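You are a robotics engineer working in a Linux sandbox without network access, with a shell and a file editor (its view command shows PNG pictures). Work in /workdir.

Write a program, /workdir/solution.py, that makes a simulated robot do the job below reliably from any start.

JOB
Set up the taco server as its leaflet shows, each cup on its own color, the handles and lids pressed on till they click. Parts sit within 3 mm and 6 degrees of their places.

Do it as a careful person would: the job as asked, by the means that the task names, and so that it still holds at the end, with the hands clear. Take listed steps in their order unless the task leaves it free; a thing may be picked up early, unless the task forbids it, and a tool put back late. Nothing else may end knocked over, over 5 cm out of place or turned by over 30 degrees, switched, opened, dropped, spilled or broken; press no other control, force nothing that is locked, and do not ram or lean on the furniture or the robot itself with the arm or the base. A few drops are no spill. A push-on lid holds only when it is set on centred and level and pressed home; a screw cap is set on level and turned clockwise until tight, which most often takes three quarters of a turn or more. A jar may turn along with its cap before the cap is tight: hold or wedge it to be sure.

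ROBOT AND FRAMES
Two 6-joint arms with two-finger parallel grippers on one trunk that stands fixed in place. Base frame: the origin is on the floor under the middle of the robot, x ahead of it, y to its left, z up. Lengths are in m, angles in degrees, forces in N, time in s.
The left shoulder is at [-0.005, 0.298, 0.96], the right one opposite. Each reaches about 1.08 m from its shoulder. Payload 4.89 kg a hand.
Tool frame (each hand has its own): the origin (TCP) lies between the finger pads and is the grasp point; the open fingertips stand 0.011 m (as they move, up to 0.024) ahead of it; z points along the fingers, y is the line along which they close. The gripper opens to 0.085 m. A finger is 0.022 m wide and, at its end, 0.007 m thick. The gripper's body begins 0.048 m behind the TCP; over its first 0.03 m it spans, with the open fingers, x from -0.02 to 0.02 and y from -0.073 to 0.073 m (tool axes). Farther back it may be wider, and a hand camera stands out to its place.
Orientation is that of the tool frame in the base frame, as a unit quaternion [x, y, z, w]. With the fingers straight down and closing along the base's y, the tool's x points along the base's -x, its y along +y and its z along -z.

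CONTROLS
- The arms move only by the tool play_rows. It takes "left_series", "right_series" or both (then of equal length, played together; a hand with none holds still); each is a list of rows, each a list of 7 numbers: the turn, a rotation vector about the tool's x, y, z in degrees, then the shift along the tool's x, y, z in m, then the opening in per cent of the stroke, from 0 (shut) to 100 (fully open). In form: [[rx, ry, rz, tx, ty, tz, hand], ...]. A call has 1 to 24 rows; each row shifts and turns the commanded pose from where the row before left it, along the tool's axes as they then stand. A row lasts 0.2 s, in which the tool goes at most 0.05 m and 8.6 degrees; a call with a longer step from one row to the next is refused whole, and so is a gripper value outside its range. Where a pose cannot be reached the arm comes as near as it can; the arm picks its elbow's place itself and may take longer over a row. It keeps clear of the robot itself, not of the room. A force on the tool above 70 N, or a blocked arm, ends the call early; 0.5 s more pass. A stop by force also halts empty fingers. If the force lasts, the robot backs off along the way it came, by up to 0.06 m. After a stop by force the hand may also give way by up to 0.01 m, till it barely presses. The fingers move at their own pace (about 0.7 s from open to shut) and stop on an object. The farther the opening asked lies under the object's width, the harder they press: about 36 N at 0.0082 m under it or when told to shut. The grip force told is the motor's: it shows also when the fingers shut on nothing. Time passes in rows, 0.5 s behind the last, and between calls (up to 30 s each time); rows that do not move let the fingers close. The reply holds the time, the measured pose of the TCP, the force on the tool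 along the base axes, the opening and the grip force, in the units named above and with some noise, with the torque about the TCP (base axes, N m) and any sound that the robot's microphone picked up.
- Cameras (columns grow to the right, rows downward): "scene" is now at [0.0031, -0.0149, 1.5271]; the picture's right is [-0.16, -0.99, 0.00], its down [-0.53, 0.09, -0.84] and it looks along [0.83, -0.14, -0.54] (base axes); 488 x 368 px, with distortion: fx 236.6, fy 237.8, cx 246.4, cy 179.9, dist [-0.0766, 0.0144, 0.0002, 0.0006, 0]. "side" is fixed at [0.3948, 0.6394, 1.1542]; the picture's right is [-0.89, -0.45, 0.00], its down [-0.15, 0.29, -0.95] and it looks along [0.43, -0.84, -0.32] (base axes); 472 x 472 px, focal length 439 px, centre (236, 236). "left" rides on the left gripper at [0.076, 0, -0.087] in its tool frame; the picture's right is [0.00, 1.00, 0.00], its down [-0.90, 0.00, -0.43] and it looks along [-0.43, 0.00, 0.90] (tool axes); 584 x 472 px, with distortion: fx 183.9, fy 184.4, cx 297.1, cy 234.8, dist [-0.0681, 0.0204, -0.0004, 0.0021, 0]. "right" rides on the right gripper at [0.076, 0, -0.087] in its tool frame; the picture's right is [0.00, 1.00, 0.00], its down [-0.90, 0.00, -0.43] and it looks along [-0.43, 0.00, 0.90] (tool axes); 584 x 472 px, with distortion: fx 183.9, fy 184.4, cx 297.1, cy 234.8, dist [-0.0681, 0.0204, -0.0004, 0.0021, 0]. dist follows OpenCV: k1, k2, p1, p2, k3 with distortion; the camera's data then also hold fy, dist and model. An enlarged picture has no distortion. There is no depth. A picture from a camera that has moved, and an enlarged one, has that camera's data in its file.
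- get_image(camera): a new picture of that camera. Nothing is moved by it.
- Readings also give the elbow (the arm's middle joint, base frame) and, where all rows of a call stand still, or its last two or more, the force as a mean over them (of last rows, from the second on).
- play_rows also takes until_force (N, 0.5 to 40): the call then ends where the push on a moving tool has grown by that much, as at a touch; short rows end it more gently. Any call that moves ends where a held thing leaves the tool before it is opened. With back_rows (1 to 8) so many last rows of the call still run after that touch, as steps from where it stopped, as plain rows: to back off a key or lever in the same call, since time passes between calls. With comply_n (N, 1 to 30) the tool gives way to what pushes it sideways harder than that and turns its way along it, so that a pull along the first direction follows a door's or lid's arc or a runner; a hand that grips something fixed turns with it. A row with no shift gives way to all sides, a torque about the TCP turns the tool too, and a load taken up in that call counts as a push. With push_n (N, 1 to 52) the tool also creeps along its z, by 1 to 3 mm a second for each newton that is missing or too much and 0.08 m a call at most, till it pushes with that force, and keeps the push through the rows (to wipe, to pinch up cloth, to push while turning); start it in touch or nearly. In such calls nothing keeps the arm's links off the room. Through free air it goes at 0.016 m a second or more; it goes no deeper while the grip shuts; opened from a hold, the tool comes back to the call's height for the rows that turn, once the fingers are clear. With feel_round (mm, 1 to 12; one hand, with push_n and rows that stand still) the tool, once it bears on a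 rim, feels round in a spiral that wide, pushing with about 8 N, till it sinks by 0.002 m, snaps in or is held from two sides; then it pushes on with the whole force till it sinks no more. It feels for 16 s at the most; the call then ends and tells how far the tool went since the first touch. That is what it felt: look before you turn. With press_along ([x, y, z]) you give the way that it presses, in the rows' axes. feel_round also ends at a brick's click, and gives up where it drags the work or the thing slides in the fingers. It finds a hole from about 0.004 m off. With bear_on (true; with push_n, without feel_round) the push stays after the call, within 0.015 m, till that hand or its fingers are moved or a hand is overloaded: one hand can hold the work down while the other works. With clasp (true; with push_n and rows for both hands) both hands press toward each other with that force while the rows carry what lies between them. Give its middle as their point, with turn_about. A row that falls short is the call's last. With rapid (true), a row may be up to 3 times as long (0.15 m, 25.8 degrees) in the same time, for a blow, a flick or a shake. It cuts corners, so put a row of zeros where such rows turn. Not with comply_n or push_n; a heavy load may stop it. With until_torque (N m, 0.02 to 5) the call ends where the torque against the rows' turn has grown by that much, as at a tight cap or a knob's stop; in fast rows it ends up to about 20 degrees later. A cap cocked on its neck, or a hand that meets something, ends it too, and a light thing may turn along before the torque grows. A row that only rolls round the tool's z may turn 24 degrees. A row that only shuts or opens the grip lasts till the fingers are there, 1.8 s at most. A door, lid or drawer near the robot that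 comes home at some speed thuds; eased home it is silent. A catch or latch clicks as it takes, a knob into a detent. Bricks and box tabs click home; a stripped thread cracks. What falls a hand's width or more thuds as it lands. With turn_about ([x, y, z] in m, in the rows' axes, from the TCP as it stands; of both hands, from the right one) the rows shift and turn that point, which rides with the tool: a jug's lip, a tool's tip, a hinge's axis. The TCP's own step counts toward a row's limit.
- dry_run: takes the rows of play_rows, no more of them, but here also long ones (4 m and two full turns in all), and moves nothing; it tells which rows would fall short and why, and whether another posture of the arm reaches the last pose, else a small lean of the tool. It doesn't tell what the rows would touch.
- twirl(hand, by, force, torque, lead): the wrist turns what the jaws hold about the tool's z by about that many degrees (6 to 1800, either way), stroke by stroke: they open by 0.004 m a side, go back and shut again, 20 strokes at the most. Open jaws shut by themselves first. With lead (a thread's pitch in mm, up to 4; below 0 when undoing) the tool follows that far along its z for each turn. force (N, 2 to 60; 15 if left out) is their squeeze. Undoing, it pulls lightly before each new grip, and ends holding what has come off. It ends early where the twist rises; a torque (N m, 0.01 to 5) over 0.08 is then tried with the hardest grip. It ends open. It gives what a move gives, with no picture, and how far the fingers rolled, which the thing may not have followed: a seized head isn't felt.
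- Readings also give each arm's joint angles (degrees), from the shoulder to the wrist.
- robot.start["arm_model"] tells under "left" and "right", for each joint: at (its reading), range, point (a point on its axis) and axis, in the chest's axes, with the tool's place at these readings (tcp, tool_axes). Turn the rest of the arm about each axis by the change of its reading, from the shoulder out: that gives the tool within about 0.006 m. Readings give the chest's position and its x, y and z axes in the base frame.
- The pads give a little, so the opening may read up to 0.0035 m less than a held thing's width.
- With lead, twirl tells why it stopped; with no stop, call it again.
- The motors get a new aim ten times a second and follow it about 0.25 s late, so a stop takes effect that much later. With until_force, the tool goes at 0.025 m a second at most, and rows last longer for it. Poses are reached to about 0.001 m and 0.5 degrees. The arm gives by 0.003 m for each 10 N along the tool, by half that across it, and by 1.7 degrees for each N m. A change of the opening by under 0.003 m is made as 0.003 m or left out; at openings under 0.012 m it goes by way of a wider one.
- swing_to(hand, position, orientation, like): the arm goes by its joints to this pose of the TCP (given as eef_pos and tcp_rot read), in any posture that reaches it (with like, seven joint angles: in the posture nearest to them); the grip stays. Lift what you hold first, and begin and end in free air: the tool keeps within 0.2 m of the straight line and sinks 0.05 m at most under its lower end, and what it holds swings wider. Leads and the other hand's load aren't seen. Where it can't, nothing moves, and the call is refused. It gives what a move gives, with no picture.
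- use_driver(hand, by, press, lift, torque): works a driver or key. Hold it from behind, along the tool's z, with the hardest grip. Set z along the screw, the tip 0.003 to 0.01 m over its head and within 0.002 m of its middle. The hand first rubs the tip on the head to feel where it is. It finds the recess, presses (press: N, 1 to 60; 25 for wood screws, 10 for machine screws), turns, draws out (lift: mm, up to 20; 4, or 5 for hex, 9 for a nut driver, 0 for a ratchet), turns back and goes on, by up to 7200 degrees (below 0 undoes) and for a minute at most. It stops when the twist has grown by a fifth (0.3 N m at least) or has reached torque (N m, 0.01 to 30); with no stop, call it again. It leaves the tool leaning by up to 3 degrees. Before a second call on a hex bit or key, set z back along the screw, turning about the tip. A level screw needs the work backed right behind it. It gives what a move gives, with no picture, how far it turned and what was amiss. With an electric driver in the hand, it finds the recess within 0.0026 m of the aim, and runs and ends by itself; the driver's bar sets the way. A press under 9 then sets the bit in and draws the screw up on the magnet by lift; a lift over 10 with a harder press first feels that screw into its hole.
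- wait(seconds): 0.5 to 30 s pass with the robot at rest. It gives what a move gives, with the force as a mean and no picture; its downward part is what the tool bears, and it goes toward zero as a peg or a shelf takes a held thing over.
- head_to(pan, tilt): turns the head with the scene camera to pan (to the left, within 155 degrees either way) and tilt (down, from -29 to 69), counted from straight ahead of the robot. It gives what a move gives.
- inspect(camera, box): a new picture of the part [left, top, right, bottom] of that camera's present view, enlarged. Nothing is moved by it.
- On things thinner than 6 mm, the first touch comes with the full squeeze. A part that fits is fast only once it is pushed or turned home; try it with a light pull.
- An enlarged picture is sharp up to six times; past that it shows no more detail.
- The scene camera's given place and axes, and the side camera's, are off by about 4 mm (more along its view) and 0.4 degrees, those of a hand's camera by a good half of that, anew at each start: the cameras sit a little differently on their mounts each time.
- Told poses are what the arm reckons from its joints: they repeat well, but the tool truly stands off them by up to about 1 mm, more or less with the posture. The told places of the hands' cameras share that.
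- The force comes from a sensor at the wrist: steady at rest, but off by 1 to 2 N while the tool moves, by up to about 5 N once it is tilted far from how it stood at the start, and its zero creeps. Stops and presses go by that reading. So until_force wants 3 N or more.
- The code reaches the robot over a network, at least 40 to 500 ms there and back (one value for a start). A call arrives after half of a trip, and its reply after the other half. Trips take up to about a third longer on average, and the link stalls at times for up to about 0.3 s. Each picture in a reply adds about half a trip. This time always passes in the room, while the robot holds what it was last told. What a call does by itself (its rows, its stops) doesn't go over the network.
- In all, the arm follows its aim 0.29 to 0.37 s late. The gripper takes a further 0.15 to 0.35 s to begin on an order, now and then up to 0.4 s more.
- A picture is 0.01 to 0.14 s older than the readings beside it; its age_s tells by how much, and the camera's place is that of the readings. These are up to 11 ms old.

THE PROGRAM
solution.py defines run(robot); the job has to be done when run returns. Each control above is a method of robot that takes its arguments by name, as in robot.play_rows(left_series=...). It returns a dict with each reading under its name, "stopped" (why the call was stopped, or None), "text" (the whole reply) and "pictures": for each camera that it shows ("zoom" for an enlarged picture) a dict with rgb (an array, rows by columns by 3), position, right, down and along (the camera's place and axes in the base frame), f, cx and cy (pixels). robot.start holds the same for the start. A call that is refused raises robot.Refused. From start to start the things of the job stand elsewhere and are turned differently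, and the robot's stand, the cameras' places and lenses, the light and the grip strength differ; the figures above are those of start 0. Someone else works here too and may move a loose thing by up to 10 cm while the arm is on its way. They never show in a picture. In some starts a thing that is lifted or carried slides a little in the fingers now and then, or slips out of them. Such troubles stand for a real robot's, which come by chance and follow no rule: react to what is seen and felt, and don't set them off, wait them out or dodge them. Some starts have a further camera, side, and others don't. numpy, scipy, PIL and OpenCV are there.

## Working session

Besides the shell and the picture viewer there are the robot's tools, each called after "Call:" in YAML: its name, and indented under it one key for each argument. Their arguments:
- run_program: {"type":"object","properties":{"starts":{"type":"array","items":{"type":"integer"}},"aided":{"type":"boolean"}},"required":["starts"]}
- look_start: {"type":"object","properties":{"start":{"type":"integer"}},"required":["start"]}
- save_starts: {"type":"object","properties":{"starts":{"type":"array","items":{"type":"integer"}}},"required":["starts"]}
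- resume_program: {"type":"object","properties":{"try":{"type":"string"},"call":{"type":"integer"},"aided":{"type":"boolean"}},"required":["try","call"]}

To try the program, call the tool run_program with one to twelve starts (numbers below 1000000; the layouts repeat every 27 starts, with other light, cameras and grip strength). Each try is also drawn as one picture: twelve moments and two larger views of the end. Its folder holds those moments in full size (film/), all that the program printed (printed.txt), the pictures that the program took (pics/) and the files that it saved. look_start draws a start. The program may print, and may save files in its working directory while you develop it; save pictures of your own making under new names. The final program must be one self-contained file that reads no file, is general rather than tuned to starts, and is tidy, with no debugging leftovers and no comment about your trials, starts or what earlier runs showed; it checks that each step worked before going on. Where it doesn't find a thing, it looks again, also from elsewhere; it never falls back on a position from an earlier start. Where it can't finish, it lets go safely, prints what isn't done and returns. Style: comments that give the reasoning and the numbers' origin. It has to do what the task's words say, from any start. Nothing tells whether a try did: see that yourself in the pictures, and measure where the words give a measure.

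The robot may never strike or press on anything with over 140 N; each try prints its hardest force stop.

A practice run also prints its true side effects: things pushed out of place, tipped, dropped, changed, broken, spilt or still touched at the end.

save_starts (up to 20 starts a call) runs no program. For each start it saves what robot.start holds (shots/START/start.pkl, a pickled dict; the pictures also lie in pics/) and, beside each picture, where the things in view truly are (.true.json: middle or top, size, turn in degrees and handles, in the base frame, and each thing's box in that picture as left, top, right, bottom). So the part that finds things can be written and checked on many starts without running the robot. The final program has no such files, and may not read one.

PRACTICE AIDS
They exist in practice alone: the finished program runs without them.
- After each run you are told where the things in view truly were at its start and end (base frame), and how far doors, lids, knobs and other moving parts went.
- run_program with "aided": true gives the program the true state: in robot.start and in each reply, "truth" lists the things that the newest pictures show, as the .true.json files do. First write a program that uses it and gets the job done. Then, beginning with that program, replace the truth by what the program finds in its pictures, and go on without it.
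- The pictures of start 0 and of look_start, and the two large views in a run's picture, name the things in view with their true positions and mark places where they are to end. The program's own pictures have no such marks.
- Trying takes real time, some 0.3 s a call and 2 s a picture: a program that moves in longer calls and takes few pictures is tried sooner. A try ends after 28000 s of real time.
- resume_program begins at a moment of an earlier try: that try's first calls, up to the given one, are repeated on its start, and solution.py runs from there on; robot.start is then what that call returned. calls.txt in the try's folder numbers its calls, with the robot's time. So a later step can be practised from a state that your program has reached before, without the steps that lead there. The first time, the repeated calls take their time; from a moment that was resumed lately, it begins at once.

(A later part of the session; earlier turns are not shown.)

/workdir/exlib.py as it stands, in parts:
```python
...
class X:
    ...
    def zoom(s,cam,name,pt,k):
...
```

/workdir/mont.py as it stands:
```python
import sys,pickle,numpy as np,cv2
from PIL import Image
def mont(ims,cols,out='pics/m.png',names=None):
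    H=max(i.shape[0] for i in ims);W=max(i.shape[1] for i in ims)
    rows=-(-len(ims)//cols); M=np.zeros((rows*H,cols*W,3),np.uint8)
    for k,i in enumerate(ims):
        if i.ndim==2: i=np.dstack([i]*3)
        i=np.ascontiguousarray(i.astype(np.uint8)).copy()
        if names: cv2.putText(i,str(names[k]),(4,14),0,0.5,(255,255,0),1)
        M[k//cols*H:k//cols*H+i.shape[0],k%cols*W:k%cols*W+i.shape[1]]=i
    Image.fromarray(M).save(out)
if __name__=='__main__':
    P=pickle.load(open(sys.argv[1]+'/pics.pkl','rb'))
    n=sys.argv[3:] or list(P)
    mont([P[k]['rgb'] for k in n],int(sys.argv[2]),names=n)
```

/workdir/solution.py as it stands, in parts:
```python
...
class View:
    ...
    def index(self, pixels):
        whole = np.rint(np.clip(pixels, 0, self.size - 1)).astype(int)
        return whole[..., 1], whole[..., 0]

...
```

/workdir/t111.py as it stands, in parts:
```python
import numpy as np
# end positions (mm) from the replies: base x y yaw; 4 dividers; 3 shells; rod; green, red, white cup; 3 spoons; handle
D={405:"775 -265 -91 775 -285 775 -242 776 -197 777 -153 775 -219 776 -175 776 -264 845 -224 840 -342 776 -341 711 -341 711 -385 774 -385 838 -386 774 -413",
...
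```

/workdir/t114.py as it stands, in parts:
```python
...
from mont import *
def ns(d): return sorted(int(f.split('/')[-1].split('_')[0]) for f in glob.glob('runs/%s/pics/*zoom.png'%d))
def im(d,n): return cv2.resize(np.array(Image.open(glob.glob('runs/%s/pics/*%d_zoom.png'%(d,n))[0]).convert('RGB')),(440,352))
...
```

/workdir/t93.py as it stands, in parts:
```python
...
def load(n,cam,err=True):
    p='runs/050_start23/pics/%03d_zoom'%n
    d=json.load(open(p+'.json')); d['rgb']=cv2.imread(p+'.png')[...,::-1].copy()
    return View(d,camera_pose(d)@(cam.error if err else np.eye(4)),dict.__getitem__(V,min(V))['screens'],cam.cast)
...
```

View /tmp/m.png

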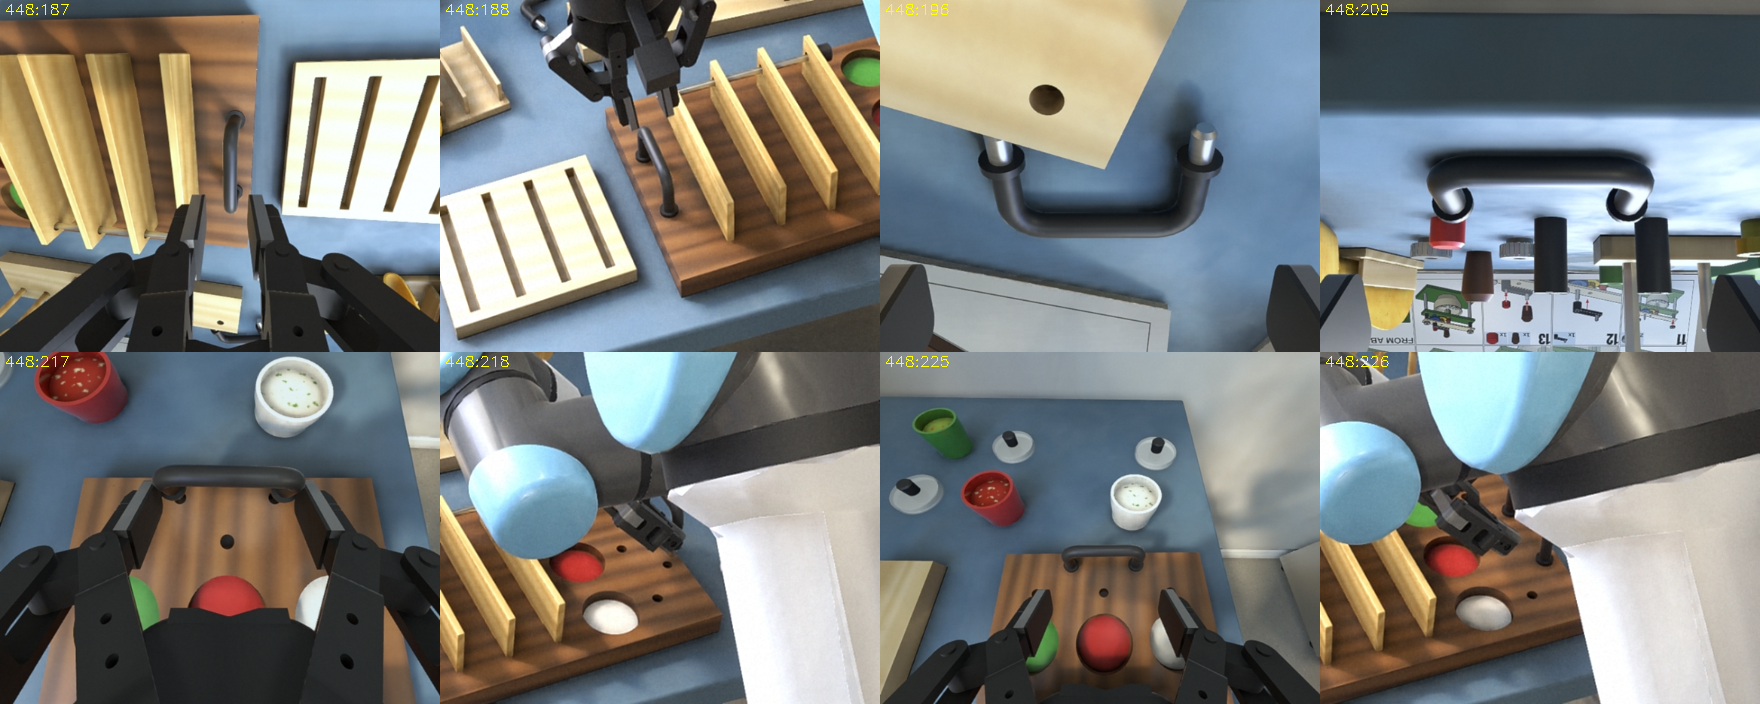

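Call:
run_program:
  starts: [461,466,471,476,481]

```text
start 461: the program ran to its end; ended at 908 s after 479 calls; force stops 0; side effects: none; picture: runs/067_start461/film.png
truly, at the start (base frame, m): taco server base middle [0.754, -0.328, 0.75], turned -89.0 degrees; rack divider middle [0.696, -0.011, 0.77], turned -86.0 degrees; rack divider middle [0.698, -0.047, 0.77], turned -86.0 degrees; rack divider middle [0.701, -0.083, 0.77], turned -86.0 degrees; rack divider middle [0.703, -0.119, 0.77], turned -86.0 degrees; taco shell middle [0.918, 0.012, 0.775], turned -124.0 degrees; taco shell middle [0.888, -0.033, 0.775], turned -124.0 degrees; taco shell middle [0.858, -0.077, 0.775], turned -124.0 degrees; tie rod middle [0.892, -0.338, 0.766], turned -179.0 degrees; guacamole cup middle [0.644, -0.705, 0.759], turned -72.0 degrees; dip spoon middle [0.932, -0.398, 0.79], turned -90.0 degrees; salsa cup middle [0.923, -0.534, 0.759], turned 98.0 degrees; dip spoon middle [0.933, -0.433, 0.79], turned -90.0 degrees; sour cream cup middle [0.756, -0.652, 0.759], turned 0.0 degrees; dip spoon middle [0.933, -0.468, 0.79], turned -90.0 degrees; carrying handle middle [0.978, -0.263, 0.747], turned -176.0 degrees
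truly, at the end (base frame, m): taco server base middle [0.753, -0.328, 0.75], turned -89.0 degrees; rack divider middle [0.753, -0.348, 0.776], turned -89.0 degrees; rack divider middle [0.753, -0.304, 0.776], turned -89.0 degrees; rack divider middle [0.752, -0.26, 0.776], turned -89.0 degrees; rack divider middle [0.751, -0.217, 0.776], turned -89.0 degrees; taco shell middle [0.751, -0.238, 0.787], turned -89.0 degrees; taco shell middle [0.753, -0.326, 0.787], turned -89.0 degrees; taco shell middle [0.751, -0.282, 0.787], turned -89.0 degrees; tie rod middle [0.821, -0.285, 0.785], turned -179.0 degrees; guacamole cup middle [0.819, -0.404, 0.77], turned -7.0 degrees; dip spoon middle [0.691, -0.449, 0.791], turned -88.0 degrees; salsa cup middle [0.755, -0.405, 0.77], turned 133.0 degrees; dip spoon middle [0.755, -0.448, 0.791], turned -89.0 degrees; sour cream cup middle [0.691, -0.405, 0.77], turned 20.0 degrees; dip spoon middle [0.819, -0.447, 0.791], turned -90.0 degrees; carrying handle middle [0.755, -0.476, 0.774], turned 91.0 degrees
Trying again: the red cup did not come along.
The taco server is set up.

start 466: the program ran to its end; ended at 1143 s after 584 calls; force stops 0; side effects: none; picture: runs/067_start466/film.png
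truly, at the start (base frame, m): taco server base middle [0.765, -0.33, 0.75], turned -90.0 degrees; rack divider middle [0.704, -0.013, 0.77], turned -87.0 degrees; rack divider middle [0.706, -0.049, 0.77], turned -87.0 degrees; rack divider middle [0.709, -0.085, 0.77], turned -87.0 degrees; rack divider middle [0.711, -0.121, 0.77], turned -87.0 degrees; taco shell middle [0.72, 0.057, 0.767], turned -100.0 degrees; taco shell middle [0.882, -0.064, 0.775], turned -93.0 degrees; taco shell middle [0.879, -0.118, 0.775], turned -93.0 degrees; tie rod middle [0.922, -0.388, 0.766], turned -173.0 degrees; guacamole cup middle [0.673, -0.689, 0.759], turned -71.0 degrees; dip spoon middle [0.969, -0.443, 0.79], turned -83.0 degrees; salsa cup middle [0.816, -0.602, 0.759], turned -42.0 degrees; dip spoon middle [0.974, -0.478, 0.79], turned -83.0 degrees; sour cream cup middle [0.819, -0.729, 0.759], turned 79.0 degrees; dip spoon middle [0.978, -0.512, 0.79], turned -83.0 degrees; carrying handle middle [1.062, -0.112, 0.747], turned 92.0 degrees
truly, at the end (base frame, m): taco server base middle [0.764, -0.331, 0.75], turned -90.0 degrees; rack divider middle [0.764, -0.35, 0.776], turned -90.0 degrees; rack divider middle [0.764, -0.307, 0.776], turned -90.0 degrees; rack divider middle [0.764, -0.262, 0.776], turned -90.0 degrees; rack divider middle [0.765, -0.219, 0.776], turned -90.0 degrees; taco shell middle [0.765, -0.329, 0.787], turned -90.0 degrees; taco shell middle [0.764, -0.241, 0.787], turned -90.0 degrees; taco shell middle [0.764, -0.284, 0.787], turned -90.0 degrees; tie rod middle [0.833, -0.288, 0.785], turned 180.0 degrees; guacamole cup middle [0.829, -0.407, 0.77], turned -13.0 degrees; dip spoon middle [0.829, -0.451, 0.791], turned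 -90.0 degrees; salsa cup middle [0.765, -0.407, 0.77], turned -34.0 degrees; dip spoon middle [0.765, -0.45, 0.791], turned -92.0 degrees; sour cream cup middle [0.701, -0.407, 0.77], turned 113.0 degrees; dip spoon middle [0.7, -0.45, 0.791], turned -89.0 degrees; carrying handle middle [0.764, -0.479, 0.774], turned 90.0 degrees
Trying again: stopped in row 4 (right hand): the held thing left the tool; the commanded pose is now the measured one.
Trying again: the spoon did not come along.
Trying again: the jaws missed the shell.
The taco server is set up.

start 471: the program ran to its end; ended at 988 s after 473 calls; force stops 0; side effects: none; picture: runs/067_start471/film.png
truly, at the start (base frame, m): taco server base middle [0.729, -0.378, 0.75], turned -88.0 degrees; rack divider middle [0.702, -0.035, 0.77], turned -82.0 degrees; rack divider middle [0.707, -0.07, 0.77], turned -82.0 degrees; rack divider middle [0.713, -0.106, 0.77], turned -82.0 degrees; rack divider middle [0.718, -0.141, 0.77], turned -82.0 degrees; taco shell middle [0.896, -0.034, 0.775], turned -91.0 degrees; taco shell middle [0.895, -0.088, 0.775], turned -91.0 degrees; taco shell middle [0.893, -0.142, 0.775], turned -91.0 degrees; tie rod middle [0.923, -0.397, 0.766], turned 175.0 degrees; guacamole cup middle [0.793, -0.638, 0.759], turned 26.0 degrees; dip spoon middle [0.957, -0.461, 0.79], turned -95.0 degrees; salsa cup middle [0.905, -0.616, 0.759], turned -39.0 degrees; dip spoon middle [0.954, -0.496, 0.79], turned -95.0 degrees; sour cream cup middle [0.808, -0.79, 0.759], turned -69.0 degrees; dip spoon middle [0.951, -0.531, 0.79], turned -95.0 degrees; carrying handle middle [0.973, -0.287, 0.771], turned -5.0 degrees
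truly, at the end (base frame, m): taco server base middle [0.729, -0.378, 0.75], turned -88.0 degrees; rack divider middle [0.73, -0.398, 0.776], turned -88.0 degrees; rack divider middle [0.728, -0.354, 0.776], turned -88.0 degrees; rack divider middle [0.726, -0.31, 0.776], turned -88.0 degrees; rack divider middle [0.724, -0.266, 0.776], turned -88.0 degrees; taco shell middle [0.725, -0.288, 0.787], turned -88.0 degrees; taco shell middle [0.728, -0.376, 0.787], turned -88.0 degrees; taco shell middle [0.727, -0.332, 0.787], turned -88.0 degrees; tie rod middle [0.796, -0.334, 0.785], turned -178.0 degrees; guacamole cup middle [0.796, -0.452, 0.77], turned 27.0 degrees; dip spoon middle [0.669, -0.5, 0.791], turned -88.0 degrees; salsa cup middle [0.732, -0.455, 0.77], turned -25.0 degrees; dip spoon middle [0.797, -0.496, 0.791], turned -89.0 degrees; sour cream cup middle [0.669, -0.457, 0.77], turned -32.0 degrees; dip spoon middle [0.733, -0.498, 0.791], turned -88.0 degrees; carrying handle middle [0.734, -0.526, 0.774], turned -88.0 degrees
Trying again: the green cup is not where it was.
The taco server is set up.

start 476: the program ran to its end; ended at 883 s after 452 calls; force stops 0; side effects: none; picture: runs/067_start476/film.png
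truly, at the start (base frame, m): taco server base middle [0.728, -0.322, 0.75], turned -95.0 degrees; rack divider middle [0.716, 0.01, 0.77], turned -94.0 degrees; rack divider middle [0.714, -0.026, 0.77], turned -94.0 degrees; rack divider middle [0.711, -0.062, 0.77], turned -94.0 degrees; rack divider middle [0.709, -0.098, 0.77], turned -94.0 degrees; taco shell middle [0.873, 0.011, 0.775], turned -89.0 degrees; taco shell middle [0.874, -0.043, 0.775], turned -89.0 degrees; taco shell middle [0.874, -0.097, 0.775], turned -89.0 degrees; tie rod middle [0.908, -0.34, 0.766], turned -180.0 degrees; guacamole cup middle [0.866, -0.634, 0.759], turned 88.0 degrees; dip spoon middle [0.948, -0.4, 0.79], turned -90.0 degrees; salsa cup middle [0.671, -0.591, 0.759], turned -16.0 degrees; dip spoon middle [0.948, -0.435, 0.79], turned -90.0 degrees; sour cream cup middle [0.981, -0.545, 0.759], turned -136.0 degrees; dip spoon middle [0.948, -0.47, 0.79], turned -90.0 degrees; carrying handle middle [1.006, -0.114, 0.747], turned -164.0 degrees
truly, at the end (base frame, m): taco server base middle [0.725, -0.323, 0.75], turned -94.0 degrees; rack divider middle [0.723, -0.343, 0.776], turned -94.0 degrees; rack divider middle [0.726, -0.299, 0.776], turned -94.0 degrees; rack divider middle [0.729, -0.255, 0.776], turned -94.0 degrees; rack divider middle [0.732, -0.211, 0.776], turned -94.0 degrees; taco shell middle [0.729, -0.233, 0.787], turned -93.0 degrees; taco shell middle [0.725, -0.321, 0.787], turned -93.0 degrees; taco shell middle [0.727, -0.276, 0.787], turned -93.0 degrees; tie rod middle [0.796, -0.285, 0.785], turned 176.0 degrees; guacamole cup middle [0.784, -0.403, 0.77], turned 71.0 degrees; dip spoon middle [0.781, -0.446, 0.791], turned -94.0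 degrees; salsa cup middle [0.721, -0.399, 0.77], turned -3.0 degrees; dip spoon middle [0.717, -0.443, 0.791], turned -93.0 degrees; sour cream cup middle [0.657, -0.395, 0.77], turned -130.0 degrees; dip spoon middle [0.653, -0.439, 0.791], turned -93.0 degrees; carrying handle middle [0.734, -0.175, 0.774], turned 87.0 degrees
The taco server is set up.

start 481: the program ran to its end; ended at 1018 s after 477 calls; force stops 0; side effects: none; picture: runs/067_start481/film.png
truly, at the start (base frame, m): taco server base middle [0.746, -0.31, 0.75], turned -91.0 degrees; rack divider middle [0.725, 0.002, 0.77], turned -90.0 degrees; rack divider middle [0.725, -0.034, 0.77], turned -90.0 degrees; rack divider middle [0.726, -0.07, 0.77], turned -90.0 degrees; rack divider middle [0.726, -0.106, 0.77], turned -90.0 degrees; taco shell middle [0.784, 0.056, 0.767], turned 92.0 degrees; taco shell middle [0.892, -0.055, 0.775], turned -90.0 degrees; taco shell middle [0.892, -0.109, 0.775], turned -90.0 degrees; tie rod middle [0.908, -0.34, 0.766], turned -180.0 degrees; guacamole cup middle [0.687, -0.632, 0.759], turned -132.0 degrees; dip spoon middle [0.948, -0.4, 0.79], turned -90.0 degrees; salsa cup middle [0.831, -0.558, 0.759], turned -86.0 degrees; dip spoon middle [0.948, -0.435, 0.79], turned -90.0 degrees; sour cream cup middle [0.696, -0.541, 0.759], turned 94.0 degrees; dip spoon middle [0.948, -0.47, 0.79], turned -90.0 degrees; carrying handle middle [0.959, -0.535, 0.747], turned -112.0 degrees
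truly, at the end (base frame, m): taco server base middle [0.742, -0.313, 0.75], turned -89.0 degrees; rack divider middle [0.743, -0.333, 0.776], turned -89.0 degrees; rack divider middle [0.742, -0.289, 0.776], turned -89.0 degrees; rack divider middle [0.741, -0.245, 0.776], turned -89.0 degrees; rack divider middle [0.74, -0.201, 0.776], turned -89.0 degrees; taco shell middle [0.741, -0.267, 0.787], turned 91.0 degrees; taco shell middle [0.74, -0.223, 0.787], turned -88.0 degrees; taco shell middle [0.742, -0.31, 0.787], turned -89.0 degrees; tie rod middle [0.81, -0.269, 0.785], turned -179.0 degrees; guacamole cup middle [0.809, -0.387, 0.77], turned -142.0 degrees; dip spoon middle [0.681, -0.435, 0.791], turned -89.0 degrees; salsa cup middle [0.745, -0.388, 0.77], turned -81.0 degrees; dip spoon middle [0.809, -0.432, 0.791], turned -89.0 degrees; sour cream cup middle [0.681, -0.39, 0.77], turned 111.0 degrees; dip spoon middle [0.746, -0.433, 0.791], turned -88.0 degrees; carrying handle middle [0.746, -0.461, 0.774], turned -89.0 degrees
The taco server is set up.
```

Call:
run_program:
  starts: [462,467,472,477,482]

```text
start 462: the program ran to its end; ended at 967 s after 496 calls; force stops 0; side effects: none; picture: runs/068_start462/film.png
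truly, at the start (base frame, m): taco server base middle [0.737, -0.318, 0.75], turned -94.0 degrees; rack divider middle [0.72, -0.006, 0.77], turned -90.0 degrees; rack divider middle [0.72, -0.042, 0.77], turned -90.0 degrees; rack divider middle [0.72, -0.078, 0.77], turned -90.0 degrees; rack divider middle [0.72, -0.114, 0.77], turned -90.0 degrees; taco shell middle [0.748, 0.064, 0.767], turned 89.0 degrees; taco shell middle [0.922, -0.033, 0.775], turned -97.0 degrees; taco shell middle [0.916, -0.087, 0.775], turned -97.0 degrees; tie rod middle [0.916, -0.332, 0.766], turned 174.0 degrees; guacamole cup middle [0.669, -0.715, 0.759], turned 102.0 degrees; dip spoon middle [0.949, -0.396, 0.79], turned -96.0 degrees; salsa cup middle [0.954, -0.533, 0.759], turned -174.0 degrees; dip spoon middle [0.946, -0.431, 0.79], turned -96.0 degrees; sour cream cup middle [0.791, -0.647, 0.759], turned -7.0 degrees; dip spoon middle [0.942, -0.466, 0.79], turned -96.0 degrees; carrying handle middle [0.968, -0.222, 0.771], turned -6.0 degrees
truly, at the end (base frame, m): taco server base middle [0.737, -0.318, 0.75], turned -94.0 degrees; rack divider middle [0.735, -0.338, 0.776], turned -94.0 degrees; rack divider middle [0.739, -0.294, 0.776], turned -94.0 degrees; rack divider middle [0.742, -0.25, 0.776], turned -94.0 degrees; rack divider middle [0.745, -0.206, 0.776], turned -94.0 degrees; taco shell middle [0.74, -0.272, 0.787], turned 86.0 degrees; taco shell middle [0.743, -0.227, 0.787], turned -94.0 degrees; taco shell middle [0.737, -0.316, 0.787], turned -94.0 degrees; tie rod middle [0.809, -0.281, 0.785], turned -4.0 degrees; guacamole cup middle [0.795, -0.398, 0.77], turned 166.0 degrees; dip spoon middle [0.664, -0.433, 0.791], turned -94.0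 degrees; salsa cup middle [0.732, -0.393, 0.77], turned -162.0 degrees; dip spoon middle [0.728, -0.438, 0.791], turned -94.0 degrees; sour cream cup middle [0.668, -0.39, 0.77], turned 8.0 degrees; dip spoon middle [0.792, -0.442, 0.791], turned -94.0 degrees; carrying handle middle [0.748, -0.17, 0.774], turned -94.0 degrees
Trying again: the green cup does not sit right.
Trying again: the jaws missed the lid.
The taco server is set up.

start 467: the program ran to its end; ended at 1093 s after 517 calls; force stops 0; side effects: none; picture: runs/068_start467/film.png
truly, at the start (base frame, m): taco server base middle [0.728, -0.337, 0.75], turned -95.0 degrees; rack divider middle [0.685, 0.024, 0.77], turned -91.0 degrees; rack divider middle [0.684, -0.012, 0.77], turned -91.0 degrees; rack divider middle [0.683, -0.048, 0.77], turned -91.0 degrees; rack divider middle [0.683, -0.084, 0.77], turned -91.0 degrees; taco shell middle [0.908, 0.079, 0.767], turned -81.0 degrees; taco shell middle [0.879, -0.047, 0.775], turned -85.0 degrees; taco shell middle [0.884, -0.101, 0.775], turned -85.0 degrees; tie rod middle [0.911, -0.354, 0.766], turned 172.0 degrees; guacamole cup middle [0.824, -0.58, 0.759], turned 142.0 degrees; dip spoon middle [0.942, -0.419, 0.79], turned -99.0 degrees; salsa cup middle [0.982, -0.597, 0.759], turned 178.0 degrees; dip spoon middle [0.937, -0.454, 0.79], turned -99.0 degrees; sour cream cup middle [0.668, -0.674, 0.759], turned -163.0 degrees; dip spoon middle [0.932, -0.489, 0.79], turned -99.0 degrees; carrying handle middle [0.926, -0.159, 0.765], turned -91.0 degrees
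truly, at the end (base frame, m): taco server base middle [0.727, -0.337, 0.75], turned -95.0 degrees; rack divider middle [0.726, -0.357, 0.776], turned -95.0 degrees; rack divider middle [0.73, -0.313, 0.776], turned -94.0 degrees; rack divider middle [0.733, -0.269, 0.776], turned -95.0 degrees; rack divider middle [0.736, -0.226, 0.776], turned -95.0 degrees; taco shell middle [0.734, -0.247, 0.787], turned -94.0 degrees; taco shell middle [0.728, -0.335, 0.787], turned -95.0 degrees; taco shell middle [0.731, -0.292, 0.787], turned -94.0 degrees; tie rod middle [0.8, -0.301, 0.785], turned -5.0 degrees; guacamole cup middle [0.786, -0.418, 0.77], turned -179.0 degrees; dip spoon middle [0.654, -0.452, 0.791], turned -95.0 degrees; salsa cup middle [0.722, -0.413, 0.77], turned -177.0 degrees; dip spoon middle [0.718, -0.457, 0.791], turned -94.0 degrees; sour cream cup middle [0.658, -0.409, 0.77], turned -139.0 degrees; dip spoon middle [0.781, -0.462, 0.791], turned -95.0 degrees; carrying handle middle [0.739, -0.19, 0.774], turned -94.0 degrees
Trying again: the divider does not sit right.
Trying again: the jaws missed the lid.
The taco server is set up.

start 472: the program ran to its end; ended at 1004 s after 467 calls; force stops 0; side effects: none; picture: runs/068_start472/film.png
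truly, at the start (base frame, m): taco server base middle [0.716, -0.311, 0.75], turned 90.0 degrees; rack divider middle [0.732, 0.018, 0.77], turned -93.0 degrees; rack divider middle [0.73, -0.018, 0.77], turned -93.0 degrees; rack divider middle [0.728, -0.053, 0.77], turned -93.0 degrees; rack divider middle [0.726, -0.089, 0.77], turned -93.0 degrees; taco shell middle [0.884, 0.077, 0.767], turned 95.0 degrees; taco shell middle [0.892, -0.046, 0.775], turned -83.0 degrees; taco shell middle [0.898, -0.099, 0.775], turned -83.0 degrees; tie rod middle [0.908, -0.34, 0.766], turned -180.0 degrees; guacamole cup middle [0.655, -0.585, 0.759], turned 83.0 degrees; dip spoon middle [0.948, -0.4, 0.79], turned -90.0 degrees; salsa cup middle [0.948, -0.607, 0.759], turned -176.0 degrees; dip spoon middle [0.948, -0.435, 0.79], turned -90.0 degrees; sour cream cup middle [0.817, -0.532, 0.759], turned 172.0 degrees; dip spoon middle [0.948, -0.47, 0.79], turned -90.0 degrees; carrying handle middle [0.971, -0.194, 0.769], turned 28.0 degrees
truly, at the end (base frame, m): taco server base middle [0.714, -0.312, 0.75], turned 90.0 degrees; rack divider middle [0.714, -0.423, 0.776], turned 90.0 degrees; rack divider middle [0.714, -0.38, 0.776], turned 90.0 degrees; rack divider middle [0.714, -0.336, 0.776], turned 90.0 degrees; rack divider middle [0.715, -0.292, 0.776], turned 90.0 degrees; taco shell middle [0.715, -0.402, 0.787], turned 90.0 degrees; taco shell middle [0.714, -0.314, 0.787], turned -90.0 degrees; taco shell middle [0.714, -0.357, 0.787], turned -90.0 degrees; tie rod middle [0.645, -0.353, 0.785], turned -1.0 degrees; guacamole cup middle [0.651, -0.235, 0.77], turned 142.0 degrees; dip spoon middle [0.715, -0.192, 0.791], turned 90.0 degrees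; salsa cup middle [0.715, -0.236, 0.77], turned -156.0 degrees; dip spoon middle [0.651, -0.191, 0.791], turned 90.0 degrees; sour cream cup middle [0.78, -0.236, 0.77], turned -172.0 degrees; dip spoon middle [0.78, -0.193, 0.791], turned 90.0 degrees; carrying handle middle [0.716, -0.164, 0.774], turned 90.0 degrees
The taco server is set up.

start 477: the program ran to its end; ended at 878 s after 434 calls; force stops 0; side effects: none; picture: runs/068_start477/film.png
truly, at the start (base frame, m): taco server base middle [0.752, -0.316, 0.75], turned -93.0 degrees; rack divider middle [0.72, 0.016, 0.77], turned -105.0 degrees; rack divider middle [0.711, -0.018, 0.77], turned -105.0 degrees; rack divider middle [0.701, -0.053, 0.77], turned -105.0 degrees; rack divider middle [0.692, -0.088, 0.77], turned -105.0 degrees; taco shell middle [0.919, 0.032, 0.775], turned -96.0 degrees; taco shell middle [0.914, -0.022, 0.775], turned -96.0 degrees; taco shell middle [0.909, -0.076, 0.775], turned -96.0 degrees; tie rod middle [0.908, -0.34, 0.766], turned -180.0 degrees; guacamole cup middle [0.729, -0.567, 0.759], turned -12.0 degrees; dip spoon middle [0.948, -0.4, 0.79], turned -90.0 degrees; salsa cup middle [0.791, -0.741, 0.759], turned 35.0 degrees; dip spoon middle [0.948, -0.435, 0.79], turned -90.0 degrees; sour cream cup middle [0.651, -0.711, 0.759], turned 148.0 degrees; dip spoon middle [0.948, -0.47, 0.79], turned -90.0 degrees; carrying handle middle [0.948, -0.225, 0.771], turned 0.0 degrees
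truly, at the end (base frame, m): taco server base middle [0.75, -0.318, 0.75], turned -91.0 degrees; rack divider middle [0.749, -0.337, 0.776], turned -91.0 degrees; rack divider middle [0.75, -0.293, 0.776], turned -91.0 degrees; rack divider middle [0.751, -0.249, 0.776], turned -91.0 degrees; rack divider middle [0.752, -0.206, 0.776], turned -91.0 degrees; taco shell middle [0.752, -0.227, 0.787], turned -91.0 degrees; taco shell middle [0.75, -0.316, 0.787], turned -91.0 degrees; taco shell middle [0.751, -0.273, 0.787], turned -91.0 degrees; tie rod middle [0.819, -0.277, 0.785], turned 179.0 degrees; guacamole cup middle [0.813, -0.395, 0.77], turned 35.0 degrees; dip spoon middle [0.684, -0.436, 0.791], turned -92.0 degrees; salsa cup middle [0.749, -0.393, 0.77], turned 83.0 degrees; dip spoon middle [0.748, -0.437, 0.791], turned -92.0 degrees; sour cream cup middle [0.685, -0.392, 0.77], turned -177.0 degrees; dip spoon middle [0.812, -0.439, 0.791], turned -91.0 degrees; carrying handle middle [0.747, -0.466, 0.774], turned -91.0 degrees
The taco server is set up.

start 482: the program ran to its end; ended at 926 s after 477 calls; force stops 0; side effects: none; picture: runs/068_start482/film.png
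truly, at the start (base frame, m): taco server base middle [0.76, -0.368, 0.75], turned -95.0 degrees; rack divider middle [0.74, -0.01, 0.77], turned -99.0 degrees; rack divider middle [0.735, -0.045, 0.77], turned -99.0 degrees; rack divider middle [0.729, -0.081, 0.77], turned -99.0 degrees; rack divider middle [0.724, -0.117, 0.77], turned -99.0 degrees; taco shell middle [0.922, 0.023, 0.767], turned -87.0 degrees; taco shell middle [0.892, -0.105, 0.775], turned -90.0 degrees; taco shell middle [0.892, -0.159, 0.775], turned -90.0 degrees; tie rod middle [0.908, -0.39, 0.766], turned -180.0 degrees; guacamole cup middle [0.692, -0.783, 0.759], turned -130.0 degrees; dip spoon middle [0.948, -0.45, 0.79], turned -90.0 degrees; salsa cup middle [0.96, -0.648, 0.759], turned 84.0 degrees; dip spoon middle [0.948, -0.485, 0.79], turned -90.0 degrees; sour cream cup middle [0.841, -0.744, 0.759], turned 124.0 degrees; dip spoon middle [0.948, -0.52, 0.79], turned -90.0 degrees; carrying handle middle [0.999, -0.221, 0.765], turned 162.0 degrees
truly, at the end (base frame, m): taco server base middle [0.755, -0.369, 0.75], turned -95.0 degrees; rack divider middle [0.753, -0.389, 0.776], turned -95.0 degrees; rack divider middle [0.757, -0.345, 0.776], turned -94.0 degrees; rack divider middle [0.76, -0.301, 0.776], turned -95.0 degrees; rack divider middle [0.764, -0.257, 0.776], turned -95.0 degrees; taco shell middle [0.763, -0.279, 0.787], turned -94.0 degrees; taco shell middle [0.756, -0.366, 0.787], turned -94.0 degrees; taco shell middle [0.758, -0.323, 0.787], turned -95.0 degrees; tie rod middle [0.827, -0.332, 0.785], turned 175.0 degrees; guacamole cup middle [0.813, -0.45, 0.77], turned -71.0 degrees; dip spoon middle [0.809, -0.494, 0.791], turned -95.0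 degrees; salsa cup middle [0.749, -0.445, 0.77], turned 86.0 degrees; dip spoon middle [0.745, -0.489, 0.791], turned -95.0 degrees; sour cream cup middle [0.685, -0.439, 0.77], turned 147.0 degrees; dip spoon middle [0.681, -0.484, 0.791], turned -95.0 degrees; carrying handle middle [0.767, -0.221, 0.774], turned 85.0 degrees
Trying again: no divider is in sight and in reach.
The taco server is set up.
```

Call:
run_program:
  starts: [463,468,473,478,483]

```text
start 463: the program ran to its end; ended at 849 s after 440 calls; force stops 0; side effects: none; picture: runs/069_start463/film.png
truly, at the start (base frame, m): taco server base middle [0.733, -0.266, 0.75], turned -87.0 degrees; rack divider middle [0.706, 0.072, 0.77], turned -75.0 degrees; rack divider middle [0.715, 0.037, 0.77], turned -75.0 degrees; rack divider middle [0.725, 0.002, 0.77], turned -75.0 degrees; rack divider middle [0.734, -0.033, 0.77], turned -75.0 degrees; taco shell middle [0.911, 0.072, 0.775], turned -92.0 degrees; taco shell middle [0.909, 0.018, 0.775], turned -92.0 degrees; taco shell middle [0.906, -0.036, 0.775], turned -92.0 degrees; tie rod middle [0.891, -0.296, 0.766], turned 179.0 degrees; guacamole cup middle [0.725, -0.568, 0.759], turned 124.0 degrees; dip spoon middle [0.93, -0.357, 0.79], turned -91.0 degrees; salsa cup middle [0.93, -0.527, 0.759], turned -121.0 degrees; dip spoon middle [0.929, -0.392, 0.79], turned -91.0 degrees; sour cream cup middle [0.821, -0.486, 0.759], turned 11.0 degrees; dip spoon middle [0.929, -0.427, 0.79], turned -91.0 degrees; carrying handle middle [0.933, -0.182, 0.771], turned -1.0 degrees
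truly, at the end (base frame, m): taco server base middle [0.733, -0.266, 0.75], turned -87.0 degrees; rack divider middle [0.735, -0.286, 0.776], turned -87.0 degrees; rack divider middle [0.733, -0.242, 0.776], turned -87.0 degrees; rack divider middle [0.73, -0.198, 0.776], turned -87.0 degrees; rack divider middle [0.728, -0.154, 0.776], turned -87.0 degrees; taco shell middle [0.729, -0.175, 0.787], turned -87.0 degrees; taco shell middle [0.734, -0.263, 0.787], turned -87.0 degrees; taco shell middle [0.731, -0.219, 0.787], turned -87.0 degrees; tie rod middle [0.801, -0.221, 0.785], turned 3.0 degrees; guacamole cup middle [0.802, -0.339, 0.77], turned 178.0 degrees; dip spoon middle [0.675, -0.39, 0.791], turned -87.0 degrees; salsa cup middle [0.737, -0.342, 0.77], turned -106.0 degrees; dip spoon middle [0.74, -0.386, 0.791], turned -87.0 degrees; sour cream cup middle [0.673, -0.345, 0.77], turned 21.0 degrees; dip spoon middle [0.803, -0.383, 0.791], turned -88.0 degrees; carrying handle middle [0.726, -0.118, 0.774], turned -87.0 degrees
The taco server is set up.

start 468: the program ran to its end; ended at 931 s after 487 calls; force stops 0; side effects: none; picture: runs/069_start468/film.png
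truly, at the start (base frame, m): taco server base middle [0.743, -0.318, 0.75], turned -94.0 degrees; rack divider middle [0.738, 0.008, 0.77], turned -107.0 degrees; rack divider middle [0.728, -0.027, 0.77], turned -107.0 degrees; rack divider middle [0.718, -0.061, 0.77], turned -107.0 degrees; rack divider middle [0.707, -0.096, 0.77], turned -107.0 degrees; taco shell middle [0.944, 0.079, 0.767], turned -41.0 degrees; taco shell middle [0.892, -0.055, 0.775], turned -90.0 degrees; taco shell middle [0.892, -0.109, 0.775], turned -90.0 degrees; tie rod middle [0.929, -0.346, 0.766], turned -179.0 degrees; guacamole cup middle [0.691, -0.67, 0.759], turned -34.0 degrees; dip spoon middle [0.971, -0.405, 0.79], turned -89.0 degrees; salsa cup middle [0.917, -0.576, 0.759], turned -72.0 degrees; dip spoon middle [0.972, -0.44, 0.79], turned -89.0 degrees; sour cream cup middle [0.803, -0.64, 0.759], turned -177.0 degrees; dip spoon middle [0.973, -0.475, 0.79], turned -89.0 degrees; carrying handle middle [0.894, -0.187, 0.747], turned 168.0 degrees
truly, at the end (base frame, m): taco server base middle [0.737, -0.317, 0.75], turned -95.0 degrees; rack divider middle [0.735, -0.337, 0.776], turned -95.0 degrees; rack divider middle [0.739, -0.293, 0.776], turned -95.0 degrees; rack divider middle [0.744, -0.249, 0.776], turned -95.0 degrees; rack divider middle [0.748, -0.205, 0.776], turned -95.0 degrees; taco shell middle [0.745, -0.227, 0.787], turned 85.0 degrees; taco shell middle [0.738, -0.316, 0.787], turned -95.0 degrees; taco shell middle [0.741, -0.27, 0.787], turned -95.0 degrees; tie rod middle [0.81, -0.282, 0.785], turned 175.0 degrees; guacamole cup middle [0.794, -0.398, 0.77], turned 31.0 degrees; dip spoon middle [0.726, -0.436, 0.791], turned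 -96.0 degrees; salsa cup middle [0.731, -0.393, 0.77], turned -57.0 degrees; dip spoon middle [0.662, -0.43, 0.791], turned -95.0 degrees; sour cream cup middle [0.667, -0.387, 0.77], turned -158.0 degrees; dip spoon middle [0.79, -0.443, 0.791], turned -95.0 degrees; carrying handle middle [0.723, -0.464, 0.774], turned -95.0 degrees
The taco server is set up.

start 473: the program ran to its end; ended at 878 s after 451 calls; force stops 0; side effects: none; picture: runs/069_start473/film.png
truly, at the start (base frame, m): taco server base middle [0.77, -0.323, 0.75], turned -88.0 degrees; rack divider middle [0.72, -0.006, 0.77], turned -90.0 degrees; rack divider middle [0.72, -0.042, 0.77], turned -90.0 degrees; rack divider middle [0.72, -0.078, 0.77], turned -90.0 degrees; rack divider middle [0.72, -0.114, 0.77], turned -90.0 degrees; taco shell middle [0.716, 0.063, 0.767], turned -89.0 degrees; taco shell middle [0.902, -0.063, 0.775], turned -86.0 degrees; taco shell middle [0.934, -0.114, 0.775], turned -83.0 degrees; tie rod middle [0.908, -0.34, 0.766], turned -180.0 degrees; guacamole cup middle [0.686, -0.543, 0.759], turned -140.0 degrees; dip spoon middle [0.948, -0.4, 0.79], turned -90.0 degrees; salsa cup middle [0.793, -0.73, 0.759], turned 127.0 degrees; dip spoon middle [0.948, -0.435, 0.79], turned -90.0 degrees; sour cream cup middle [0.666, -0.646, 0.759], turned 142.0 degrees; dip spoon middle [0.948, -0.47, 0.79], turned -90.0 degrees; carrying handle middle [0.993, -0.299, 0.765], turned 7.0 degrees
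truly, at the end (base frame, m): taco server base middle [0.769, -0.323, 0.75], turned -88.0 degrees; rack divider middle [0.769, -0.343, 0.776], turned -88.0 degrees; rack divider middle [0.768, -0.299, 0.776], turned -87.0 degrees; rack divider middle [0.766, -0.255, 0.776], turned -88.0 degrees; rack divider middle [0.764, -0.211, 0.776], turned -87.0 degrees; taco shell middle [0.766, -0.276, 0.787], turned -87.0 degrees; taco shell middle [0.769, -0.321, 0.787], turned -88.0 degrees; taco shell middle [0.764, -0.233, 0.787], turned -88.0 degrees; tie rod middle [0.836, -0.278, 0.785], turned 3.0 degrees; guacamole cup middle [0.836, -0.396, 0.77], turned -157.0 degrees; dip spoon middle [0.774, -0.443, 0.791], turned -87.0 degrees; salsa cup middle [0.773, -0.399, 0.77], turned 153.0 degrees; dip spoon middle [0.838, -0.44, 0.791], turned -87.0 degrees; sour cream cup middle [0.708, -0.402, 0.77], turned 159.0 degrees; dip spoon middle [0.71, -0.446, 0.791], turned -87.0 degrees; carrying handle middle [0.762, -0.175, 0.774], turned 92.0 degrees
The taco server is set up.

start 478: the program ran to its end; ended at 865 s after 445 calls; force stops 0; side effects: none; picture: runs/069_start478/film.png
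truly, at the start (base frame, m): taco server base middle [0.73, -0.329, 0.75], turned -83.0 degrees; rack divider middle [0.708, 0.008, 0.77], turned -109.0 degrees; rack divider middle [0.697, -0.026, 0.77], turned -109.0 degrees; rack divider middle [0.685, -0.06, 0.77], turned -109.0 degrees; rack divider middle [0.673, -0.094, 0.77], turned -109.0 degrees; taco shell middle [0.907, 0.03, 0.775], turned -102.0 degrees; taco shell middle [0.896, -0.023, 0.775], turned -102.0 degrees; taco shell middle [0.885, -0.075, 0.775], turned -102.0 degrees; tie rod middle [0.885, -0.336, 0.766], turned 178.0 degrees; guacamole cup middle [0.71, -0.6, 0.759], turned 50.0 degrees; dip spoon middle [0.923, -0.397, 0.79], turned -92.0 degrees; salsa cup middle [0.955, -0.637, 0.759], turned -84.0 degrees; dip spoon middle [0.922, -0.432, 0.79], turned -92.0 degrees; sour cream cup middle [0.94, -0.538, 0.759], turned 76.0 degrees; dip spoon middle [0.921, -0.467, 0.79], turned -92.0 degrees; carrying handle middle [0.929, -0.222, 0.771], turned -2.0 degrees
truly, at the end (base frame, m): taco server base middle [0.73, -0.329, 0.75], turned -83.0 degrees; rack divider middle [0.733, -0.349, 0.776], turned -83.0 degrees; rack divider middle [0.727, -0.305, 0.776], turned -83.0 degrees; rack divider middle [0.722, -0.262, 0.776], turned -83.0 degrees; rack divider middle [0.716, -0.218, 0.776], turned -83.0 degrees; taco shell middle [0.719, -0.239, 0.787], turned -83.0 degrees; taco shell middle [0.731, -0.326, 0.787], turned -83.0 degrees; taco shell middle [0.725, -0.283, 0.787], turned -83.0 degrees; tie rod middle [0.794, -0.279, 0.785], turned 7.0 degrees; guacamole cup middle [0.804, -0.397, 0.77], turned 38.0 degrees; dip spoon middle [0.681, -0.457, 0.791], turned -83.0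 degrees; salsa cup middle [0.741, -0.404, 0.77], turned -71.0 degrees; dip spoon middle [0.745, -0.448, 0.791], turned -82.0 degrees; sour cream cup middle [0.677, -0.413, 0.77], turned 84.0 degrees; dip spoon middle [0.809, -0.441, 0.791], turned -83.0 degrees; carrying handle middle [0.712, -0.182, 0.774], turned -83.0 degrees
The taco server is set up.

start 483: the program ran to its end; ended at 1270 s after 625 calls; force stops 0; side effects: none; picture: runs/069_start483/film.png
truly, at the start (base frame, m): taco server base middle [0.737, -0.325, 0.75], turned -87.0 degrees; rack divider middle [0.72, -0.006, 0.77], turned -90.0 degrees; rack divider middle [0.72, -0.042, 0.77], turned -90.0 degrees; rack divider middle [0.72, -0.078, 0.77], turned -90.0 degrees; rack divider middle [0.72, -0.114, 0.77], turned -90.0 degrees; taco shell middle [0.767, 0.057, 0.767], turned -98.0 degrees; taco shell middle [0.905, -0.053, 0.775], turned -95.0 degrees; taco shell middle [0.9, -0.107, 0.775], turned -95.0 degrees; tie rod middle [0.896, -0.332, 0.766], turned -179.0 degrees; guacamole cup middle [0.76, -0.557, 0.759], turned -177.0 degrees; dip spoon middle [0.937, -0.391, 0.79], turned -89.0 degrees; salsa cup middle [1.037, -0.605, 0.759], turned 161.0 degrees; dip spoon middle [0.938, -0.426, 0.79], turned -89.0 degrees; sour cream cup middle [0.951, -0.607, 0.759], turned -173.0 degrees; dip spoon middle [0.938, -0.461, 0.79], turned -89.0 degrees; carrying handle middle [1.027, -0.155, 0.747], turned 171.0 degrees
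truly, at the end (base frame, m): taco server base middle [0.737, -0.325, 0.75], turned -87.0 degrees; rack divider middle [0.738, -0.345, 0.776], turned -87.0 degrees; rack divider middle [0.736, -0.302, 0.776], turned -87.0 degrees; rack divider middle [0.734, -0.257, 0.776], turned -88.0 degrees; rack divider middle [0.732, -0.213, 0.776], turned -87.0 degrees; taco shell middle [0.734, -0.279, 0.787], turned -87.0 degrees; taco shell middle [0.733, -0.234, 0.787], turned -87.0 degrees; taco shell middle [0.736, -0.323, 0.787], turned -87.0 degrees; tie rod middle [0.804, -0.28, 0.785], turned 3.0 degrees; guacamole cup middle [0.805, -0.398, 0.77], turned 175.0 degrees; dip spoon middle [0.678, -0.448, 0.791], turned -88.0 degrees; salsa cup middle [0.741, -0.401, 0.77], turned 161.0 degrees; dip spoon middle [0.742, -0.445, 0.791], turned -88.0 degrees; sour cream cup middle [0.677, -0.404, 0.77], turned -158.0 degrees; dip spoon middle [0.806, -0.442, 0.791], turned -88.0 degrees; carrying handle middle [0.731, -0.178, 0.774], turned 93.0 degrees
Trying again: the tie rod did not come along.
Trying again: the jaws missed the lid.
Trying again: the shell is not seen in the hand.
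The taco server is set up.
```

```bash
cd /workdir && cat > t115.py <<'EOF'
import re
src=open('t111.py').read()
D='''D={461:"753 -328 -89 753 -348 753 -304 752 -260 751 -217 751 -238 753 -326 751 -282 821 -285 819 -404 755 -405 691 -405 691 -449 755 -448 819 -447 755 -476",
466:"764 -331 -90 764 -350 764 -307 764 -262 765 -219 765 -329 764 -241 764 -284 833 -288 829 -407 765 -407 701 -407 829 -451 765 -450 700 -450 764 -479",
471:"729 -378 -88 730 -398 728 -354 726 -310 724 -266 725 -288 728 -376 727 -332 796 -334 796 -452 732 -455 669 -457 669 -500 797 -496 733 -498 734 -526",
476:"725 -323 -94 723 -343 726 -299 729 -255 732 -211 729 -233 725 -321 727 -276 796 -285 784 -403 721 -399 657 -395 781 -446 717 -443 653 -439 734 -175",
481:"742 -313 -89 743 -333 742 -289 741 -245 740 -201 741 -267 740 -223 742 -310 810 -269 809 -387 745 -388 681 -390 681 -435 809 -432 746 -433 746 -461",
462:"737 -318 -94 735 -338 739 -294 742 -250 745 -206 740 -272 743 -227 737 -316 809 -281 795 -398 732 -393 668 -390 664 -433 728 -438 792 -442 748 -170",
467:"727 -337 -95 726 -357 730 -313 733 -269 736 -226 734 -247 728 -335 731 -292 800 -301 786 -418 722 -413 658 -409 654 -452 718 -457 781 -462 739 -190",
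472:"714 -312 90 714 -423 714 -380 714 -336 715 -292 715 -402 714 -314 714 -357 645 -353 651 -235 715 -236 780 -236 715 -192 651 -191 780 -193 716 -164",
477:"750 -318 -91 749 -337 750 -293 751 -249 752 -206 752 -227 750 -316 751 -273 819 -277 813 -395 749 -393 685 -392 684 -436 748 -437 812 -439 747 -466",
482:"755 -369 -95 753 -389 757 -345 760 -301 764 -257 763 -279 756 -366 758 -323 827 -332 813 -450 749 -445 685 -439 809 -494 745 -489 681 -484 767 -221",
463:"733 -266 -87 735 -286 733 -242 730 -198 728 -154 729 -175 734 -263 731 -219 801 -221 802 -339 737 -342 673 -345 675 -390 740 -386 803 -383 726 -118",
468:"737 -317 -95 735 -337 739 -293 744 -249 748 -205 745 -227 738 -316 741 -270 810 -282 794 -398 731 -393 667 -387 726 -436 662 -430 790 -443 723 -464",
473:"769 -323 -88 769 -343 768 -299 766 -255 764 -211 766 -276 769 -321 764 -233 836 -278 836 -396 773 -399 708 -402 774 -443 838 -440 710 -446 762 -175",
478:"730 -329 -83 733 -349 727 -305 722 -262 716 -218 719 -239 731 -326 725 -283 794 -279 804 -397 741 -404 677 -413 681 -457 745 -448 809 -441 712 -182",
483:"737 -325 -87 738 -345 736 -302 734 -257 732 -213 734 -279 733 -234 736 -323 804 -280 805 -398 741 -401 677 -404 678 -448 742 -445 806 -442 731 -178"}
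'''
exec('import numpy as np\n'+D+src[src.index('K=['):])
import glob,json
from mont import *
ds=sorted(glob.glob('runs/06[789]*')); ims=[]
for d in ds:
    fs=sorted(glob.glob(d+'/pics/*zoom.png'),key=lambda f:int(f.split('/')[-1].split('_')[0]))[-2:]
    f=min(fs,key=lambda f:json.load(open(f[:-3]+'json'))['position'][2])
    ims.append(np.array(Image.open(f).convert('RGB').resize((620,503)))[60:360,110:520])
mont(ims,4,'/tmp/m.png',[d[-3:] for d in ds])
EOF
python3 t115.py | tr '\n' ';'; echo; cmp solution.py final_065.py && cmp solution.py runs/069_start483/solution.py && echo same; cat runs/06[5-9]*/printed.txt | sed 's/row [0-9]*//' | cut -c1-70 | sort | uniq -c; grep -l 'Trying' runs/06[5-9]*/printed.txt | wc -l
```

```text
461 1.3 mm g;466 1.4 mm spoon;471 1.5 mm w;476 2.3 mm shell;481 1.9 mm r;462 1.3 mm shell;467 2.3 mm w;472 2.2 mm spoon;477 1.2 mm div;482 1.3 mm shell;463 1.5 mm shell;468 1.3 mm div;473 1.9 mm shell;478 1.8 mm r;483 1.9 mm handle;
same
     27 The taco server is set up.
      1 Trying again: no divider is in sight and in reach.
      4 Trying again: stopped in  (right hand): the held thing left the tool; 
      1 Trying again: the base is not where it was.
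      1 Trying again: the divider does not sit right.
      1 Trying again: the green cup does not sit right.
      1 Trying again: the green cup is not where it was.
      5 Trying again: the jaws missed the lid.
      1 Trying again: the jaws missed the shell.
      3 Trying again: the lid is not where it was.
      1 Trying again: the red cup did not come along.
      1 Trying again: the shell is not seen in the hand.
      1 Trying again: the spoon did not come along.
      1 Trying again: the tie rod did not come along.
15
```

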